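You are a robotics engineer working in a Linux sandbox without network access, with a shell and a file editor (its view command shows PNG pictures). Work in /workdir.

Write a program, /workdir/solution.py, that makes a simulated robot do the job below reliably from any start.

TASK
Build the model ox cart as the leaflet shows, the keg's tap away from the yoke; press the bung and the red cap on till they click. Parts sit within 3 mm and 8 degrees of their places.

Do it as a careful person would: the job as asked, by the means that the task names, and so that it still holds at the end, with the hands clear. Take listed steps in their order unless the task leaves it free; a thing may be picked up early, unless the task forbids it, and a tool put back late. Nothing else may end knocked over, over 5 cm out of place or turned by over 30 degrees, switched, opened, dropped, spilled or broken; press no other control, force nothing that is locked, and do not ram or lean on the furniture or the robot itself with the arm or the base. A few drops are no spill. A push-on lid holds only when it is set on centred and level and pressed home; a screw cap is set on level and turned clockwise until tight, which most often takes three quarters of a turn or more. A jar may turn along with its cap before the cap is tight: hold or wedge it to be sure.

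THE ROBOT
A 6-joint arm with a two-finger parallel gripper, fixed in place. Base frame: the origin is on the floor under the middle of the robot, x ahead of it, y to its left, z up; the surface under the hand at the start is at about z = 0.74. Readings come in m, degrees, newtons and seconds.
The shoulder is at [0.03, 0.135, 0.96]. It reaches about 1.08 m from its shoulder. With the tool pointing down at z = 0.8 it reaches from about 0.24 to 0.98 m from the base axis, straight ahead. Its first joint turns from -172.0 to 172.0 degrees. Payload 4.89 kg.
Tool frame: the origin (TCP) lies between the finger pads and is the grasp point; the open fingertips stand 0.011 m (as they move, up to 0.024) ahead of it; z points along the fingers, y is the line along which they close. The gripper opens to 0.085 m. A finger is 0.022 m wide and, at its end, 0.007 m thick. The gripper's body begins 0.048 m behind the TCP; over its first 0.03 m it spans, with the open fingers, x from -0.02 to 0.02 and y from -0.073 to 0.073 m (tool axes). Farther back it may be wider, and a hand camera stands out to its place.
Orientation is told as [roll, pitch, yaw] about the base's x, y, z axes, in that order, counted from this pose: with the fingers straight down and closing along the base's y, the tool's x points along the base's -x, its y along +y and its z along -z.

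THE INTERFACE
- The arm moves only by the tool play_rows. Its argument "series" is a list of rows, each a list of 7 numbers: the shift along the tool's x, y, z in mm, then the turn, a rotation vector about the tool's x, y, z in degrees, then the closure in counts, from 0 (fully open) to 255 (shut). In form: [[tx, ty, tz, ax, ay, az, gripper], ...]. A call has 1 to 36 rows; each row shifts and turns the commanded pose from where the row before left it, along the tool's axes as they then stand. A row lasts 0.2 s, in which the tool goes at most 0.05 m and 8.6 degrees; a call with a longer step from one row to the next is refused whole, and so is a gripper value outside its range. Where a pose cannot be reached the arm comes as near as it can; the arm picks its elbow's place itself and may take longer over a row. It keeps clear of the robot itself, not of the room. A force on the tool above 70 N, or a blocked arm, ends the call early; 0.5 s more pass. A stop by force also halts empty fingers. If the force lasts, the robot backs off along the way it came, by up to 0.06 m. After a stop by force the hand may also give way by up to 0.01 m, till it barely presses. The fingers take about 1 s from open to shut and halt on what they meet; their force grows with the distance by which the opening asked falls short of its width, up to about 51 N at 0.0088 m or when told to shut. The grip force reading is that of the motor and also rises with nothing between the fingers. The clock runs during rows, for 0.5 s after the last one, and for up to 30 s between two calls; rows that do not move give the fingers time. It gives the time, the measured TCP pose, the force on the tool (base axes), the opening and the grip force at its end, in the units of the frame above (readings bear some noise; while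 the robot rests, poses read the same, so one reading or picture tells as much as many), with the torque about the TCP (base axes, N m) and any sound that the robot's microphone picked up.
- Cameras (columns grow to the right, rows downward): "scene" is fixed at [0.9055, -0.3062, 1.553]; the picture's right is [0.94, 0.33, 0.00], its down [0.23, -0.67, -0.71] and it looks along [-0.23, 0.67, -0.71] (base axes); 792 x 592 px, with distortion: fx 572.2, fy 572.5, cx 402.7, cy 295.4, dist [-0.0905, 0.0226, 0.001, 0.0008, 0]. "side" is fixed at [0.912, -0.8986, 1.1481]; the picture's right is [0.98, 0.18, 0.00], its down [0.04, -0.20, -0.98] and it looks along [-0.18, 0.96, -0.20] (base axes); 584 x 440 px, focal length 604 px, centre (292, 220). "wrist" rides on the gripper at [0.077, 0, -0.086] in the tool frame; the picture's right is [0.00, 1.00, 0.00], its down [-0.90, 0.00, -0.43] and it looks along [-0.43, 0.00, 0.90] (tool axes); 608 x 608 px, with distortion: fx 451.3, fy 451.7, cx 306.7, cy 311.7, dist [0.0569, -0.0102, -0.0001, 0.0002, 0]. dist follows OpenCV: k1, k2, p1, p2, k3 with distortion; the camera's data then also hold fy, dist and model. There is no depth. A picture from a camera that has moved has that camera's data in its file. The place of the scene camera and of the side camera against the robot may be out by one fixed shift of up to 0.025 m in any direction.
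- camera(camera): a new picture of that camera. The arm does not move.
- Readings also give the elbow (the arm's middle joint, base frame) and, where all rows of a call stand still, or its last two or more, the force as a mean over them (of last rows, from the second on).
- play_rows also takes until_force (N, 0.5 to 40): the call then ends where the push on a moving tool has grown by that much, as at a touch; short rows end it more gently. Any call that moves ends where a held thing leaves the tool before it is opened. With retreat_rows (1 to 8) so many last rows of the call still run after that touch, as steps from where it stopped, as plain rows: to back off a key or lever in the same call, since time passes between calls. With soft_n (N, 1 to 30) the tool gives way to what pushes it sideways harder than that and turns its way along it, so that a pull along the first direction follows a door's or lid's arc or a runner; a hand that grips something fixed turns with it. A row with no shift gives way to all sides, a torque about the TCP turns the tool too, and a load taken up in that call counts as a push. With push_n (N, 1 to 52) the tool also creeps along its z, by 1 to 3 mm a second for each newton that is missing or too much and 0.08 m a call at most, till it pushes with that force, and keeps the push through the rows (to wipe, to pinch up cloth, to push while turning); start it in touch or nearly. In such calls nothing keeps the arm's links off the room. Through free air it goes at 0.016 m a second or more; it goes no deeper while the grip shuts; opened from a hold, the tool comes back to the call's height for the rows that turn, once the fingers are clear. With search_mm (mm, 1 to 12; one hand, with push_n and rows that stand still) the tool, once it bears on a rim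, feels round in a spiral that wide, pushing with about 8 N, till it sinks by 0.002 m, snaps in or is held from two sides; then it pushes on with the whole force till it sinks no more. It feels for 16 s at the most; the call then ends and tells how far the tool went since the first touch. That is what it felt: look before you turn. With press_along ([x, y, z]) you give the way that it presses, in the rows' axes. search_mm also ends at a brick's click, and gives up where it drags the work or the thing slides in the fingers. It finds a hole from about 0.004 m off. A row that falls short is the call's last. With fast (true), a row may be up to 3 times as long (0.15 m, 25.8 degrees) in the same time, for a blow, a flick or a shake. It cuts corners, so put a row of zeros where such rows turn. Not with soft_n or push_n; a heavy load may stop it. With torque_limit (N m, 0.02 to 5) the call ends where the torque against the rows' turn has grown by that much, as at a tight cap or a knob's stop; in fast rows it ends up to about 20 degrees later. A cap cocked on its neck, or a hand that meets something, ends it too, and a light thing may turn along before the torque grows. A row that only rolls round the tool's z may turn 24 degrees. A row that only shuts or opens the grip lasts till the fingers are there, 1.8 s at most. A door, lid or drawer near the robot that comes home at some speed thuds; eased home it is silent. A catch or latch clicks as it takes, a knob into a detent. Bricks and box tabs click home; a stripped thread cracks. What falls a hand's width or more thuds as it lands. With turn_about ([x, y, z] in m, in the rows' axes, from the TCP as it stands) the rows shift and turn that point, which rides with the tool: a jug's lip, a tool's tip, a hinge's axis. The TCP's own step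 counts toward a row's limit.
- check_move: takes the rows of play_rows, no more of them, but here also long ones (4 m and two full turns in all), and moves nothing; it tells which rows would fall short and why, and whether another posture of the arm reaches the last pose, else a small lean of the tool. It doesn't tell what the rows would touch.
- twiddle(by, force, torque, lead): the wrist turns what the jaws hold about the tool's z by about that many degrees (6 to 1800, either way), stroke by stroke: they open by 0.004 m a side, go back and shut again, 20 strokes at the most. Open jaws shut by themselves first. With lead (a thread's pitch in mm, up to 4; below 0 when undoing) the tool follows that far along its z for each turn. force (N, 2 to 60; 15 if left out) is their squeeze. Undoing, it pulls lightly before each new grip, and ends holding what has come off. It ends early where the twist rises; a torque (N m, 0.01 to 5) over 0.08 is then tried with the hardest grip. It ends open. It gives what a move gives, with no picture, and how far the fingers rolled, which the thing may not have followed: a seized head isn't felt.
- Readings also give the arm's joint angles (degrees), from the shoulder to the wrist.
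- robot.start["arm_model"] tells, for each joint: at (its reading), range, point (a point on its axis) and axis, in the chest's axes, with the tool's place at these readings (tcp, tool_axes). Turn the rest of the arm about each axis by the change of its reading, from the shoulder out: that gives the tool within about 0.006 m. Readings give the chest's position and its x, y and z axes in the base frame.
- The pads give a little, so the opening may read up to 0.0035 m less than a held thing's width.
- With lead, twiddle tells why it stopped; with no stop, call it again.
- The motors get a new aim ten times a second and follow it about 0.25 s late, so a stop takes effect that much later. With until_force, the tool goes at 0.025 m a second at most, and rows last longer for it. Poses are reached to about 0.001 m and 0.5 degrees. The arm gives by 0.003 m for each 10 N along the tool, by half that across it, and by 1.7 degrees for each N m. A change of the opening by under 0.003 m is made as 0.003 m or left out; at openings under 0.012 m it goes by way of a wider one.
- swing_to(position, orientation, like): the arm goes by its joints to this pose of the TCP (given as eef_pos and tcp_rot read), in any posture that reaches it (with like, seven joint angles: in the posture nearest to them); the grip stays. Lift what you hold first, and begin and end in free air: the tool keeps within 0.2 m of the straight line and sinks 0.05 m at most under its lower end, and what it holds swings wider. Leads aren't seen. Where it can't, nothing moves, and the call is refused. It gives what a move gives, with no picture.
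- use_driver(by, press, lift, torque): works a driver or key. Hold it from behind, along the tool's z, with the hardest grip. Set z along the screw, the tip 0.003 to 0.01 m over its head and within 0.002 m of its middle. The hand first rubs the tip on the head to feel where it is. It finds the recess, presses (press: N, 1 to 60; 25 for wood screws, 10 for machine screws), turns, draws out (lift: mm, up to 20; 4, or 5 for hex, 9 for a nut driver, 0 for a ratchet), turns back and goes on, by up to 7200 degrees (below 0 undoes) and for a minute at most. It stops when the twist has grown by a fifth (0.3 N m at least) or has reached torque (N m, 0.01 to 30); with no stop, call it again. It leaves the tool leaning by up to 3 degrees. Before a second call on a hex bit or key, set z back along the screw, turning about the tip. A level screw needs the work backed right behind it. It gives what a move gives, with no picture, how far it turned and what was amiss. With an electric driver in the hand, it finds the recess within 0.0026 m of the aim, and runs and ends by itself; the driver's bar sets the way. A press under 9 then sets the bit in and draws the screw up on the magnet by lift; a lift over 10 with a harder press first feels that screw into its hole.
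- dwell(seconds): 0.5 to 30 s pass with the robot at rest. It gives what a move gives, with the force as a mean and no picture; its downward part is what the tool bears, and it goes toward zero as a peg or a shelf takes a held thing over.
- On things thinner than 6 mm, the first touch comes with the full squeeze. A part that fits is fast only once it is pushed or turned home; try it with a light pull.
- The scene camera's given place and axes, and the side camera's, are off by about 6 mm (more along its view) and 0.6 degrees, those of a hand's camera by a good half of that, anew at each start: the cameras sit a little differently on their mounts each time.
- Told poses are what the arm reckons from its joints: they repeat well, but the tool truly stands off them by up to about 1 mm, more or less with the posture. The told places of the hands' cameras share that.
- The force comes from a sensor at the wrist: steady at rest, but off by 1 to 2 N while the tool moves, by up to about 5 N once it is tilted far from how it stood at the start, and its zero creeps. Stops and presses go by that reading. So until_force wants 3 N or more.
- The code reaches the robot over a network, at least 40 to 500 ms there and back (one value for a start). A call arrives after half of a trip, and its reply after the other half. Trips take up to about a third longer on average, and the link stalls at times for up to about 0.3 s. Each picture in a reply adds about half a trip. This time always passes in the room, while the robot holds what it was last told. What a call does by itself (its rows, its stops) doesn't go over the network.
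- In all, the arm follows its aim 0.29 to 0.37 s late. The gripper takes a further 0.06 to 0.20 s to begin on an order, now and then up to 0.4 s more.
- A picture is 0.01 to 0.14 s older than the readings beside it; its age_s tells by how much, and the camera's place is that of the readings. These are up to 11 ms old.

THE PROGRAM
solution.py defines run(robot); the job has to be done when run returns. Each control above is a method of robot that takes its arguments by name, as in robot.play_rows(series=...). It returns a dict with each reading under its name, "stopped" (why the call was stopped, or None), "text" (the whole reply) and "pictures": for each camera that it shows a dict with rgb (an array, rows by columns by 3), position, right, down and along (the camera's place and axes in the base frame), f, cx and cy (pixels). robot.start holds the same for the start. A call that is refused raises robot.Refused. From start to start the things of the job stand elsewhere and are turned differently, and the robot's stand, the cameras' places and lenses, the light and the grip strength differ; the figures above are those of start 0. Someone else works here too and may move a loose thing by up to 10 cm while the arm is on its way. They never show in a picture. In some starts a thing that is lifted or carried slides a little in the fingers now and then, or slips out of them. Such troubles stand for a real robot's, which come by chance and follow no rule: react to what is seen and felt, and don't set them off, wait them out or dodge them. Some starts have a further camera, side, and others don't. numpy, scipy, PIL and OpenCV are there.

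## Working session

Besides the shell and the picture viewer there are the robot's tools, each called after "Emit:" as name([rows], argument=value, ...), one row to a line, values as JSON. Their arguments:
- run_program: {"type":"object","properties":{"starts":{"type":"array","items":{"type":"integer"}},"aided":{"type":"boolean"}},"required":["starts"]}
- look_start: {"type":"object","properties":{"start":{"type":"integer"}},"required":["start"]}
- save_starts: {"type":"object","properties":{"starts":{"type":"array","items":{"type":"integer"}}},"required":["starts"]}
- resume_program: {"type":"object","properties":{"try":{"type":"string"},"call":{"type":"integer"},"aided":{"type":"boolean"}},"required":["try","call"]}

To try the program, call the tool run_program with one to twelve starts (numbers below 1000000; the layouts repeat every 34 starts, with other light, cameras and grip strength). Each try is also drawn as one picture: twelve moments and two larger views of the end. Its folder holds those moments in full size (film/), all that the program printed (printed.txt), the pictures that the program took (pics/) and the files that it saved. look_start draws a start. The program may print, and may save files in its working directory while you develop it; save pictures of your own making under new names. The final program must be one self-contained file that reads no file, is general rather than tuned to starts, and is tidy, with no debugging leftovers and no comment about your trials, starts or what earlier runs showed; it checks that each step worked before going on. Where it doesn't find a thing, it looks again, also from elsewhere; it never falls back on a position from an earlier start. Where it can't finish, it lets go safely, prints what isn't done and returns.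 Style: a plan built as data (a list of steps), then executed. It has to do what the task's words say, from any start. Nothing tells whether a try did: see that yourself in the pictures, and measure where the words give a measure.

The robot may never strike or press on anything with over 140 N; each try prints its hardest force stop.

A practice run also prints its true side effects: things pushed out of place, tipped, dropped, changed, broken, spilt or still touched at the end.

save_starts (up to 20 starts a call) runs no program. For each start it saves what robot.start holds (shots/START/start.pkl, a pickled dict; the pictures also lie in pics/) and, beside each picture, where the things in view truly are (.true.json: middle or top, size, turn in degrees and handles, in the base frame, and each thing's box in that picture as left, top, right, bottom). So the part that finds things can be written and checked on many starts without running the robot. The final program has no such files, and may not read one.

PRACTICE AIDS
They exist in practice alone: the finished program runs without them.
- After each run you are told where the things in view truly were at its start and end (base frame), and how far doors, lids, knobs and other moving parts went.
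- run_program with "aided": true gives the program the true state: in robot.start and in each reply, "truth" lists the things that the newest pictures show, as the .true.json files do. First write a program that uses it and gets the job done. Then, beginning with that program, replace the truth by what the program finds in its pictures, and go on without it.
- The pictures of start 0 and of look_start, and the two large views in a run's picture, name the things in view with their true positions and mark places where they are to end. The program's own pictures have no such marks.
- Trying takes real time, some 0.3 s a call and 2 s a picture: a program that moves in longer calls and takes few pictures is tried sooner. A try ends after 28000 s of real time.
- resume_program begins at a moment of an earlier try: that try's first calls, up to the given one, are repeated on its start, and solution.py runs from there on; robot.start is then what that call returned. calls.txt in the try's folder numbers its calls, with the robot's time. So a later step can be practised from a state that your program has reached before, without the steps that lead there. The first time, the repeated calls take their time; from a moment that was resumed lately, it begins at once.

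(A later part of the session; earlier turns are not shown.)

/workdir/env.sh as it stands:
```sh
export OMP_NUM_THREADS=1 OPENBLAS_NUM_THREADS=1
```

```bash
cd /workdir && cat src/d_view.py src/e_find.py; awk 'length>120{n++} length>130{print FILENAME": "FNR": "length} END{print n}' src/[a-y]_*.py
```

```text
# ---------------------------------------------------------------- pictures and edge fitting

FINE = 32  # steps to a grey level in a view's image


def camera_pose(picture):
    R = Rotation.from_matrix(np.c_[picture["right"], picture["down"], picture["along"]]).as_matrix()
    return pose(1000 * np.array(picture["position"]), R)


class View:
    """A picture freed of distortion, where it was taken from, and the shapes that ride with the camera and block it."""

    def __init__(self, picture, T, tool=None, blockers=()):
        self.T, self.tool, self.blockers = T, tool, list(blockers)
        rgb = np.asarray(picture["rgb"], np.uint8)
        self.size = np.array(rgb.shape[1::-1])
        lens = np.array([[picture["f"], 0, picture["cx"]], [0, picture.get("fy", picture["f"]), picture["cy"]], Z])
        bend = np.array(picture.get("dist", np.zeros(5)), float)
        self.lens = cv2.getOptimalNewCameraMatrix(lens, bend, self.size, 0)[0]
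        maps = cv2.initUndistortRectifyMap(lens, bend, None, self.lens, self.size, cv2.CV_32FC1)
        rgb = cv2.remap(rgb, *maps, cv2.INTER_CUBIC, borderMode=cv2.BORDER_REPLICATE)
        self.image = cv2.GaussianBlur(rgb.astype(np.int16) * FINE, (0, 0), 0.6)
        self.focal, self.centre = np.diag(self.lens)[:2], self.lens[:2, 2]

    def code(self, uv=None):
        """The colours of some pixels, or of all, as numbers into a palette."""
        colours = self.image if uv is None else self.image[uv[..., 1], uv[..., 0]]
        return colours // (4 * FINE) @ np.array([4096, 64, 1], np.int32)

    def slope(self):
        """The direction in which the brightness changes, shortened where it barely does."""
        grey = cv2.GaussianBlur(np.log(self.image @ np.full(3, 1 / 3 / FINE, np.float32) + 15), (0, 0), 1.5)
        dx, dy = cv2.Sobel(grey, cv2.CV_32F, 1, 0), cv2.Sobel(grey, cv2.CV_32F, 0, 1)
        return np.dstack([dx, dy]) / (np.hypot(dx, dy) + 0.3)[..., None]

    def project(self, points):
        c = (points - self.T[:3, 3]) @ self.T[:3, :3]
        return c[..., :2] / np.maximum(c[..., 2:], 1.0) * self.focal + self.centre

    def on_level(self, uv, z):
        xy = (np.asarray(uv, float) - self.centre) / self.focal
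        way = np.concatenate([xy, np.ones(xy.shape[:-1] + (1,))], -1) @ self.T[:3, :3].T
        return self.T[:3, 3] + way * (z - self.T[2, 3]) / np.minimum(way[..., 2:], -0.02)

    def from_above(self, image, corner, cell, count):
        """The image laid onto a level square grid that begins at a corner."""
        H = self.lens @ self.T[:3, :3].T @ np.c_[cell * X, cell * Y, corner - self.T[:3, 3]]
        laid = cv2.warpPerspective(image, H, (count, count), flags=cv2.WARP_INVERSE_MAP + cv2.INTER_LINEAR)
        if H[2, 2] + count * np.minimum(H[2, :2], 0).sum() < 0:
            laid[H[2, 0] * np.arange(count) < -H[2, 1] * np.arange(count)[:, None] - H[2, 2]] = 0
        return laid

    def inside(self, uv, margin=3):
        return np.all((uv > margin) & (uv < self.size - 1 - margin), -1)

    def sees(self, points, others=()):
        """Which points lie in the picture with nothing in front of them."""
        seen = self.inside(self.project(points))
        for shape, T in [*self.blockers, *others]:
            back = inv(T)
            seen[seen] = ~shape.hides(apply(back, points[seen]), apply(back, self.T[:3, 3]), 0.3)
        return seen

    def covered(self, things, paints=None):
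        """A mask of the pixels that the things' solids cover, or only their solids of some paints."""
        mask = np.zeros(self.size[::-1], np.uint8)
        for shape, T in things:
            for solid, paint in zip(shape.solids, shape.paints):
                if paints is None or paint in paints:
                    uv = self.project(apply(T, solid)).clip(-2e4, 2e4)
                    cv2.fillConvexPoly(mask, cv2.convexHull(uv.astype(np.int32)), 1)
        return cv2.dilate(mask, np.ones((5, 5), np.uint8)) > 0


def read(image, uv):
    uv = uv.astype(np.float32)
    return cv2.remap(image, uv[..., 0], uv[..., 1], cv2.INTER_LINEAR, borderMode=cv2.BORDER_REPLICATE)


class Trace:
    """The visible edges of a shape at a pose, as points of one view with the normals across them."""

    def __init__(self, shape, T, view, others=(), count=350):
        eye = apply(inv(T), view.T[:3, 3])
        pixel = np.linalg.norm(eye - shape.middle) / view.focal[0]
        self.slack = np.clip(0.45 / pixel, 1.0, 1.6)
        edge, t, outline = shape.samples(eye, max(2.0 * pixel, min(14 * shape.radius / count, 9 * pixel)))
        a, b = shape.edges[edge, :3], shape.edges[edge, 3:6]
        local = a + t[:, None] * (b - a)
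        keep = view.sees(apply(T, local), others) if len(local) else np.zeros(0, bool)
        if keep.any():
            keep[keep] = ~shape.hides(local[keep], eye)
        self.view, self.edge, self.t, self.outline, self.local = view, edge[keep], t[keep], outline[keep], local[keep]
        points = apply(T, self.local)
        self.uv = view.project(points)
        along = unit(view.project(points + 0.1 * unit(b - a)[keep] @ T[:3, :3].T) - self.uv)
        self.normal = along[:, ::-1] * [1, -1]

    def support(self, poses):
        """For each of many nearby poses, how much of these edges the picture would show."""
        points = self.local[::3] @ poses[:, :3, :3].transpose(0, 2, 1) + poses[:, None, :3, 3]
        return (dot(read(self.view.slope(), self.view.project(points)), self.normal[::3]) ** 2).sum(1)

    def search(self, reach):
        """For each point, the offset (px) of the best picture edge within reach, and its contrast."""
        if not len(self.uv):
            self.offset = self.contrast = self.goal = np.zeros(0)
            return self
        s = np.arange(-reach - 1, reach + 1.01, 0.5)
        line = self.uv[:, None] + s[:, None] * self.normal[:, None]
        side = (self.normal[:, ::-1] * [1, -1])[:, None]
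        profile = sum(read(self.view.image, line + k * side) for k in (-1, 0, 1)) / np.float32(3 * FINE)
        slope = np.linalg.norm(profile[:, 2:] - profile[:, :-2], axis=2)
        mid = slope[:, 1:-1]
        peak = (mid >= slope[:, :-2]) & (mid > slope[:, 2:])
        contrast = mid / (20 + profile[:, 2:-2].mean(2))
        merit = peak * np.minimum(contrast, 0.3) * np.exp(-0.5 * (s[2:-2] / (0.6 * reach)) ** 2)
        i, rows = merit.argmax(1), np.arange(len(mid))
        before, here, after = slope[rows, i], slope[rows, i + 1], slope[rows, i + 2]
        self.offset = s[i + 2] + 0.25 * np.clip((after - before) / (2 * here - before - after + 1e-6), -1, 1)
        self.contrast = contrast[rows, i] * peak[rows, i]
        self.goal = ((self.uv + self.offset[:, None] * self.normal) * self.normal).sum(1)
        return self

    def errors(self, T, scale):
        """Misfits (px) at pose T, their weights, the points, and the misfits' gradients by the points."""
        points = apply(T, self.local)
        miss = self.goal - (self.view.project(points) * self.normal).sum(1)
        weight = np.clip((self.contrast - 0.03) / 0.1, 0, 1) * np.clip(1 - (miss / scale) ** 2, 0, 1) ** 2
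        c = (points - self.view.T[:3, 3]) @ self.view.T[:3, :3]
        across = np.c_[self.normal, -(self.normal * c[:, :2]).sum(1) / c[:, 2]] * self.view.focal[0] / c[:, 2:]
        return miss, weight, points, across @ self.view.T[:3, :3].T


def nudged(T, step):
    """T shifted (mm) and turned about its own origin (degrees) in the outer axes."""
    return pose(T[:3, 3] + step[:3], from_rotvec(step[3:]) @ T[:3, :3])


def gradient(points, across, about):
    return np.c_[across, np.radians(np.cross(points - about, across))]


def stiffness(spread, R=np.eye(3)):
    """The weights that hold a pose within a spread (mm, degrees) along and about the axes R."""
    B = np.kron(np.eye(2), R)
    return B / np.square(np.asarray(spread, float)) @ B.T


def offset(T, U, point):
    """The shift of one of T's points, and the turn, that take T to U."""
    return np.r_[apply(U, point) - apply(T, point), rotvec(U[:3, :3] @ T[:3, :3].T)]


def fit(shape, T, views, stiff, others=(), reaches=(6, 4, 3, 2), prior=None, pivot=None):
    """Refines a pose on the edges in the views, held to the prior as stiffly as given."""
    prior, pivot = T if prior is None else prior, shape.middle if pivot is None else pivot
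    for reach in reaches:
        traces = [t.search(reach) for t in (Trace(shape, T, v, others) for v in views) if len(t.uv)]
        for scale in (1.5, 1.0, 0.7):
            H, g = stiff.copy(), stiff @ offset(T, prior, pivot)
            for trace in traces:
                miss, weight, points, across = trace.errors(T, max(scale * reach, 1.3))
                J = gradient(points, across, apply(T, pivot))
                weight = weight / (0.5 * reach) ** 2
                H, g = H + J.T @ (J * weight[:, None]), g + J.T @ (weight * miss)
            step = np.linalg.solve(H, g)
            T = shifted(pivoted(T, from_rotvec(step[3:]), pivot), step[:3])
    return T


def agreement(shape, T, views, others=()):
    """The share of a shape's visible edges that the views show, and how many edge points were looked at."""
    traces = [Trace(shape, T, v, others).search(2) for v in views]
    hits = np.concatenate([[]] + [(np.abs(t.offset) < t.slack) * np.clip((t.contrast - 0.03) / 0.07, 0, 1) for t in traces])
    return (hits.mean() if len(hits) else 0.0), len(hits)


# ---------------------------------------------------------------- finding things

def tint(rgb):
    c = np.log(rgb + 6.0)
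    return np.stack([c[..., 0] - c[..., 1], c[..., 1] - c[..., 2], c.mean(-1)], -1)


def palette_from(views):
    """For each pixel code, the chance of each paint. The commonest colour at table height is the table's."""
    tints = []
    for view in views:
        uv = np.mgrid[4:view.size[0]:8, 4:view.size[1]:8].reshape(2, -1).T
        reach = np.linalg.norm(view.on_level(uv, TABLE)[:, :2], axis=1)
        uv = uv[(reach > 550) & (reach < 900)]
        tints.append(tint(view.image[uv[:, 1], uv[:, 0]] / FINE))
    tints = np.concatenate(tints)
    table = np.median(tints, 0)
    for _ in range(12):
        weight = np.exp(-0.5 * (((tints - table) / (0.03, 0.03, 0.3)) ** 2).sum(1))
        table = weight @ tints / weight.sum()
    colours = tint(np.mgrid[2:256:4, 2:256:4, 2:256:4].reshape(3, -1).T) - table
    chances = np.zeros((len(colours), len(TINTS)), np.float32)
    for number, paint in enumerate(PAINTS):
        for share, (mean, spread, (a, b, c)) in zip((2, 0.5) if paint == "table" else (1, 0.7), TINTS[paint]):
            C = np.outer(spread, spread) * np.array([[1, a, b], [a, 1, c], [b, c, 1]])
            far = (((colours - mean) @ np.linalg.inv(C)) * (colours - mean)).sum(1)
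            chances[:, number] += share * (1 + far / 8) ** -5.5 / np.sqrt(np.linalg.det(C))
    chances /= chances.sum(1, keepdims=True) + 0.3
    browns = [PAINTS.index("bed"), PAINTS.index("dark")]
    chances[:, browns] += 0.6 * chances[:, browns[::-1]]
    chances[:, PAINTS.index("white")] = np.interp(colours[:, 1], (-0.4, -0.28, -0.16, -0.02), (0, 1, 1, 0))
    return chances


def shown_dots(shape, T, view, others):
    """Which of a shape's painted points a view shows."""
    points = apply(T, shape.dots + 0.5 * shape.normals)
    use = (unit(view.T[:3, 3] - points) * (shape.normals @ T[:3, :3].T)).sum(1) > 0.3
    use[use] = view.sees(points[use], [(shape, T), *others])
    return use


def paint_match(shape, poses, views, shown, palette):
    """For each pose, how well the colours in the views fit a shape's paints."""
    total = np.zeros(len(poses))
    for view, use in zip(views, shown):
        points = shape.dots[use] @ poses[:, :3, :3].transpose(0, 2, 1) + poses[:, None, :3, 3]
        uv = (view.project(points) + 0.5).clip(0, view.size - 1).astype(int)
        total += palette[view.code(uv), shape.paint[use]].sum(1)
    return total / max(1, np.sum(shown))


def settle(shape, T, views, others, palette, spread, seed=0):
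    """Moves a rough pose, by about the spread (mm, degrees), to where the colours fit best."""
    chance = np.random.default_rng(seed)
    for scale in (1.0, 0.5):
        shown = [shown_dots(shape, T, v, others) for v in views]
        centre, width = np.zeros(6), scale * np.array(spread, float)
        for _ in range(5):
            steps = centre + width * chance.standard_normal((48, 6))
            poses = np.tile(np.eye(4), (len(steps), 1, 1))
            poses[:, :3, :3] = Rotation.from_rotvec(steps[:, 3:], degrees=True).as_matrix() @ T[:3, :3]
            poses[:, :3, 3] = apply(T, shape.middle) + steps[:, :3] - poses[:, :3, :3] @ shape.middle
            value = paint_match(shape, poses, views, shown, palette) - 0.002 * ((steps / spread) ** 2).sum(1)
            best = steps[np.argsort(-value)[:8]]
            centre, width = best.mean(0), 0.7 * best.std(0) + 0.35 * width
        T = shifted(pivoted(T, from_rotvec(centre[3:]), shape.middle), centre[:3])
    return T


def merit(shape, T, views, others, palette):
    """From 0 to 1: how surely the views show this shape at this pose."""
    share, count = agreement(shape, T, views, others)
    match = paint_match(shape, T[None], views, [shown_dots(shape, T, v, others) for v in views], palette)[0]
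    return share * min(1.0, 0.15 + 1.3 * match) * count / (count + 8)


@functools.cache
def stencils(kind, fallen):
    """For each way to rest: its pose, points on top with their paints, and points just outside the outline."""
    shape, found = SHAPES[kind], []
    for rest in RESTS[kind][:2 if kind == "keg" else None] + ODD_RESTS.get(kind, []) * fallen:
        top = np.flatnonzero((shape.normals @ rest[2, :3] > 0.5)
                             & ~shape.hides(shape.dots + 0.5 * shape.normals, apply(inv(rest), 1e4 * Z)))
        top = top[np.linspace(0, len(top) - 1, min(len(top), 36)).astype(int)]
        corners = apply(rest, shape.corners)
        ring = (corners[:, None, :2] + circle(3 + shape.radius / 12, 8)).reshape(-1, 2)
        ring = ring[np.resize(ConvexHull(ring).vertices, len(ConvexHull(ring).vertices) + 1)]
        walked = np.r_[0, np.cumsum(np.linalg.norm(np.diff(ring, axis=0), axis=1))]
        stops = np.linspace(0, walked[-1], 20, endpoint=False)
        halo = np.c_[(*(np.interp(stops, walked, c) for c in ring.T), np.full(20, min(12, corners[:, 2].mean())))]
        if kind == "hem":
            halo = np.repeat(halo[halo[:, 1] < 8], 2, 0)
        found.append((rest, apply(rest, shape.dots[top]), shape.paint[top], halo))
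    return found


def footholds(xy, fixtures):
    """The level places at these points where something could lie: on the table or on top of a fixture."""
    found = []
    for level in (0, 7, 14.6, 18, 28, 104):
        points = np.c_[xy, np.full(len(xy), TABLE + level)]
        below, above = (gaps(points + dz * Z, fixtures, 2) for dz in (-3, 3.5))
        found.append(points[((below < 0) | (level == 0)) & (above > 0)])
    return np.concatenate(found)


def guesses(kind, views, others, fixtures, palette, centre, span, fallen=False):
    """Rough poses within span of a centre at which the views show a thing's paints, unexplained by other things.

    A thing that may have fallen is also looked for in odd poses.
    """
    shape = SHAPES[kind]
    paints = np.unique(shape.paint)
    cell = np.clip(shape.radius / 20, 2, 5)
    count = int(2 * (span + 1.5 * shape.radius + 20) / cell)
    corner = centre[:2] - cell * count / 2
    tall = [(s, T) for s, T in others if not any(s is f for f, _ in fixtures)]
    images, chances = [], (150 * palette[:, paints]).astype(np.uint8)
    for view in views:
        seen = ~view.covered([*view.blockers, *tall])
        fresh = seen & ~view.covered(fixtures, [PAINTS[p] for p in paints])
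        images.append(np.dstack([chances[view.code()] * fresh[..., None], seen * np.uint8(150)]))

    @functools.cache
    def layer(level):
        total = np.zeros((count, count, len(paints) + 1), np.uint16)
        for view, image in zip(views, images):
            total += view.from_above(image, np.r_[corner, TABLE + 6 * level], cell, count)
        return (total[..., :-1] * (np.float32(150) / (total[..., -1:] + 60))).astype(np.uint8).reshape(-1, len(paints)).T.copy()

    def rate(places, yaws):
        rates = np.zeros((len(yaws), len(places)), np.float32)
        cells = np.round((places[:, :2] - corner) / cell).astype(int) @ (1, count)
        steps = np.array([np.round((points @ turn(Z, yaw).T)[:, :2] / cell).astype(int) @ (1, count) for yaw in yaws])
        for ground in np.unique(places[:, 2]):
            on = np.flatnonzero(places[:, 2] == ground)
            levels = np.round((points[:, 2] + ground - TABLE) / 6).astype(int)
            rates[:, on] = sum(np.float32(w / 150) * layer(level)[c].take(cells[on] + step[:, None], mode="clip")
                               for w, level, c, step in zip(weights, levels, channels, steps.T))
        return rates

    ticks = np.arange(-span, span + 1, 2 * cell)
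    grid = np.stack(np.meshgrid(ticks, ticks), -1).reshape(-1, 2) + centre[:2]
    wanted = (np.linalg.norm(grid - centre[:2], axis=1) <= span + cell) & (np.linalg.norm(grid, axis=1) < REACH + shape.radius)
    places = footholds(grid[wanted], fixtures)
    found = []
    for rest, dots, paint, halo in stencils(kind, fallen):
        points, weights = np.r_[dots, halo], np.r_[np.full(len(dots), 1 / len(dots)), np.full(len(halo), -0.7 / len(halo))]
        channels = np.searchsorted(paints, np.r_[paint, np.full(len(halo), np.bincount(paint).argmax())])
        inner, outer = np.sort(np.linalg.norm(halo[:, :2], axis=1))[[0, -1]]
        likely = places[rate(places, (0, 45, 90, 135)).max(0) > 0.03]
        yaws = np.arange(0, 360, 10.0)
        rates = rate(likely, yaws)
        for _ in range(6):
            if not rates.size or rates.max() < 0.08:
                break
            i, j = np.unravel_index(rates.argmax(), rates.shape)
            close = np.linalg.norm(likely - likely[j], axis=1) < 0.7 * outer
            alike = np.abs((yaws - yaws[i] + 180) % 360 - 180) < (50 if outer > 1.2 * inner else 181)
            rates[np.ix_(alike, close)] = -1
            fine = likely[j] + cell * np.array([(x, y, 0) for x in range(-3, 4) for y in range(-3, 4)])
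            turns = yaws[i] + np.arange(-8, 9, 2)
            finer = rate(fine, turns)
            i, j = np.unravel_index(finer.argmax(), finer.shape)
            found.append((finer.max(), pose(fine[j], turn(Z, turns[i])) @ rest))
    found.sort(key=lambda f: -f[0])
    return [T for value, T in found[:16 if fallen else 8] if value > 0.5 * found[0][0]]


def keg_turned_right(T, views, others, palette):
    """The keg's body looks alike all round and from both ends: its tap and bung hole tell how it lies."""
    trials = []
    for end, roll in itertools.product((0, 180), np.arange(0, 360, 15)):
        U = T @ pose(R=turn(Z, end) @ turn(X, roll))
        U = fit(SHAPES["fittings"], U, views, stiffness((0.3, 0.3, 0.3, 8, 0.3, 0.3), U[:3, :3]), others, (6, 3), None, 0 * X)
        trials.append((merit(SHAPES["fittings"], U, views, others, palette), U))
    return fit(SHAPES["keg"], max(trials, key=lambda t: t[0])[1], views, stiffness((2, 2, 2, 3, 3, 3)), others, (3, 2))


def best_outlined(shape, T, poses, views, others):
    """Of many poses near T, the one whose edges the views show best."""
    traces = [Trace(shape, T, view, others) for view in views]
    return poses[np.argmax(sum(t.support(poses) for t in traces if len(t.uv)))]


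def outlines_on(fixture, kind, views):
    """Rough poses on top of a fixture, by edges alone: for a part that has the fixture's colour."""
    shape, T = fixture
    grid = np.mgrid[shape.lo[0]:shape.hi[0]:2.5, shape.lo[1]:shape.hi[1]:2.5, :1].reshape(3, -1).T
    places, found = footholds(apply(T, grid)[:, :2], [fixture]), []
    for level in set(places[:, 2]) - {TABLE}:
        on = places[places[:, 2] == level]
        for rest, yaw in itertools.product(RESTS[kind], range(0, 360, 20)):
            if abs(rest[2, 2]) < 0.5 or not yaw:
                poses = np.array([pose(place, turn(Z, yaw)) for place in on]) @ rest
                found.append(best_outlined(SHAPES[kind], pose(on.mean(0), turn(Z, yaw)) @ rest, poses, views, ()))
    return found


def leaflet_at(hem, views, others, palette):
    """How well the views show a leaflet that stands at a hem, with its print or its back to the robot, and its pose."""
    shape, found = SHAPES["leaflet"], []
    steps = np.array([pose((x, y, 0), turn(Z, a)) for x in range(-90, 91, 5) for y in range(-18, 19, 4) for a in range(-3, 4)])
    strip = np.array([(x, y, 1.66 * y) for x in range(-200, 201, 8) for y in range(10, 60, 6)])
    for printed, side in ((True, np.eye(4)), (False, pose(190 * Y, turn(Z, 180)))):
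        T = best_outlined(shape, hem @ side, hem @ steps @ side, views, others)
        T = fit(shape, T, views, stiffness((8, 8, 0.1, 0.02, 0.02, 3)), others)
        points = apply(T @ inv(side), strip)
        codes = np.concatenate([v.code(v.project(points[v.sees(points, others)]).astype(int)) for v in views])
        inked = palette[codes, PAINTS.index("dark")].sum() > 0.07 * len(codes)
        share, count = agreement(shape, T, views, others)
        found.append((share * count / (count + 60) - 0.2 * (inked != printed), T))
    return max(found, key=lambda f: f[0])


def best_fit(kind, starts, views, others, palette, possible):
    """The best of the possible poses that can be made of some rough ones, and its merit."""
    shape, fixture = SHAPES[kind], SHAPES[kind].radius > 80

    def refined(T, spread, seed=None):
        near = [v for v in views if v.inside(v.project(apply(T, shape.middle)), -0.6 * shape.radius)]
        if seed is not None:
            T = settle(shape, T, near, others, palette, spread, seed)
        T = fit(shape, T, near, stiffness(np.maximum(spread, (0, 0, 1, 0, 0, 0))), others)
        return merit(shape, T, near, others, palette) * possible(T), T, near

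    level = (8, 8, 0.1, 0.02, 0.02, 6) if fixture else (3, 3, 0.1, 0.5, 0.5, 8)
    seeds = [0] if fixture else [None, 0]
    trials = [refined(T, level, seed) for T in starts for seed in seeds]
    trials.sort(key=lambda t: -t[0])
    if not trials:
        return 0.0, None
    if fixture:
        steps = np.array([shifted(pivoted(np.eye(4), turn(Z, a), shape.middle), (x, y, 0))
                          for x in range(-18, 19, 3) for y in range(-18, 19, 3) for a in np.arange(-10.5, 11, 1.5)])
        trials += [refined(best_outlined(shape, T, T @ steps, near, others), level) for _, T, near in trials[:3]]
    else:
        for seed, (_, T, _) in enumerate([trials[0]] + trials[:4]):
            value, T, near = refined(T, (3, 3, 4, 10, 10, 8), seed or None)
            trials.append((value - 0.03, T, near))
    if kind == "cap":
        # From above, a cap on its head has much the same outline as an upright one: its socket tells them apart.
        trials = [(value * (1 + 0.3 * agreement(SHAPES["socket"], T, near, others)[0]), T, near) for value, T, near in trials]
    value, T, near = max(trials, key=lambda t: t[0])
    if kind == "keg" and value > 0.3:
        T = keg_turned_right(T, near, others, palette)
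        value = merit(shape, T, near, others, palette)
    return value, T
src/c_models.py: 217: 131
src/f_arm.py: 85: 142
src/g_grasp.py: 28: 134
src/g_grasp.py: 250: 131
src/h_scene.py: 171: 138
src/i_job.py: 70: 131
src/i_job.py: 240: 149
47
```

```bash
cd /workdir && awk 'length>120{print substr(FILENAME,5,1) FNR": "$0}' src/[a-y]_*.py | cut -c1-60; . ./env.sh; python -c "import pyflakes" ; python -c "import black"; cat ed.py
```

```text
c164:                  [(0, -98), (42, -98), (wide, back - 9
c217:     "cap": [UPRIGHT, ON_SIDE, ON_HEAD], "saddle": [UPR
c223: AT_BUNG_HOLE = [pose(37 * Z)] + [pose(28.5 * Z + 13 * 
d178:     hits = np.concatenate([[]] + [(np.abs(t.offset) < 
e132:         return (total[..., :-1] * (np.float32(150) / (
e147:     wanted = (np.linalg.norm(grid - centre[:2], axis=1
e151:         points, weights = np.r_[dots, halo], np.r_[np.
e178:         U = fit(SHAPES["fittings"], U, views, stiffnes
e206:     steps = np.array([pose((x, y, 0), turn(Z, a)) for 
e246:         trials = [(value * (1 + 0.3 * agreement(SHAPES
f26:         return np.flatnonzero(np.all((self.boxes[:, 0] 
f43:             ((elbow + first) / 2, first), (first + 0.2 
f45:         found = [gaps(balls, [self.bodies[i] for i in s
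f85:         along = lambda s: between(poses[min(int(s), len
g28:     + [Pinch((0, 0, z), Y, 18, (3.5,), 4 - z / 3.5, (*B
g30:     "cap": [Pinch((0, 0, 7.5), Y, 18, (5, 3.5), 0, (*ST
g32:     "stake": [Pinch((0, 0, 63), Y, 12.2, (10, 5, 3.5), 
g36:     "yoke": [Pinch((0, 0, 7), X, 20, (4.5,), 0), Pinch(
g38:     "keg": [Pinch((0, 0, 0), turn(X, roll) @ Y, 57, (12
g44: SPINS = {kind: np.array([pose(R=turn(Z, a)) for a in ra
g209:                 if inside(self.foot + shift) < min(ins
g228:         free = list(itertools.takewhile(lambda gap: ga
g243:         for point in [self.foot, *self.points[np.argma
g250:                 if opening < 75 and self.room.clearanc
g252:                     found += [nudge for way, gains in 
h74:     That is the outline round all the things and, besid
h79:         image = np.dstack([np.log(view.image.mean(2) + 
h80:         grey, wood, seen = cv2.split(view.from_above(cv
h84:     shared, own, wood, seen = (cv2.blur(a, (17, 17)) fo
h85:     known, corners = np.zeros((count, count), np.uint8)
h140:         """Takes a picture. The arm's readings are mad
h171:             options.append((0.6 * self.arm.kinematics.
h186:             costs = [cost + sum(max(0, 50 - angle(alon
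h203:         starts = ([thing.T] if thing else []) + guesse
h224:             value, T = max((leaflet_at(hem, views, oth
h317:             if not thing.host and thing.kind != "leafl
i70:         part.T, before = nearest_alike(part.kind, part.
i109:                 T = fit(shape, T, [view], stiffness((0
i176:         """Lowers the bung till it just bears on its c
i240:             arm.feel(shifted(arm.aim, 25 * Z if openin
i329:                 move = first_move(here, [], [s for s i
i338:             if not route(scene.room(), self.arm.aim, s
i426:         tool = min(tools, key=lambda T: arm.kinematics
i452:         if not arm.clicked and not (self.verify(fittin
i459:         """Looks over what is fitted so far and has no
i466:             if PLAN[n].action == "fit" and part.kind n
i511:     print("Not done: " + ", ".join(f"{PLAN[n].action} 
def sub(f,a,b,n=1):
    f='/workdir/src/'+[x for x in __import__('os').listdir('/workdir/src') if x.startswith(f+'_')][0]
    s=open(f).read(); assert s.count(a)==n,(f,a,s.count(a)); open(f,'w').write(s.replace(a,b))Traceback (most recent call last):
  File "<string>", line 1, in <module>
    import pyflakes
ModuleNotFoundError: No module named 'pyflakes'
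Traceback (most recent call last):
  File "<string>", line 1, in <module>
    import black
ModuleNotFoundError: No module named 'black'
```

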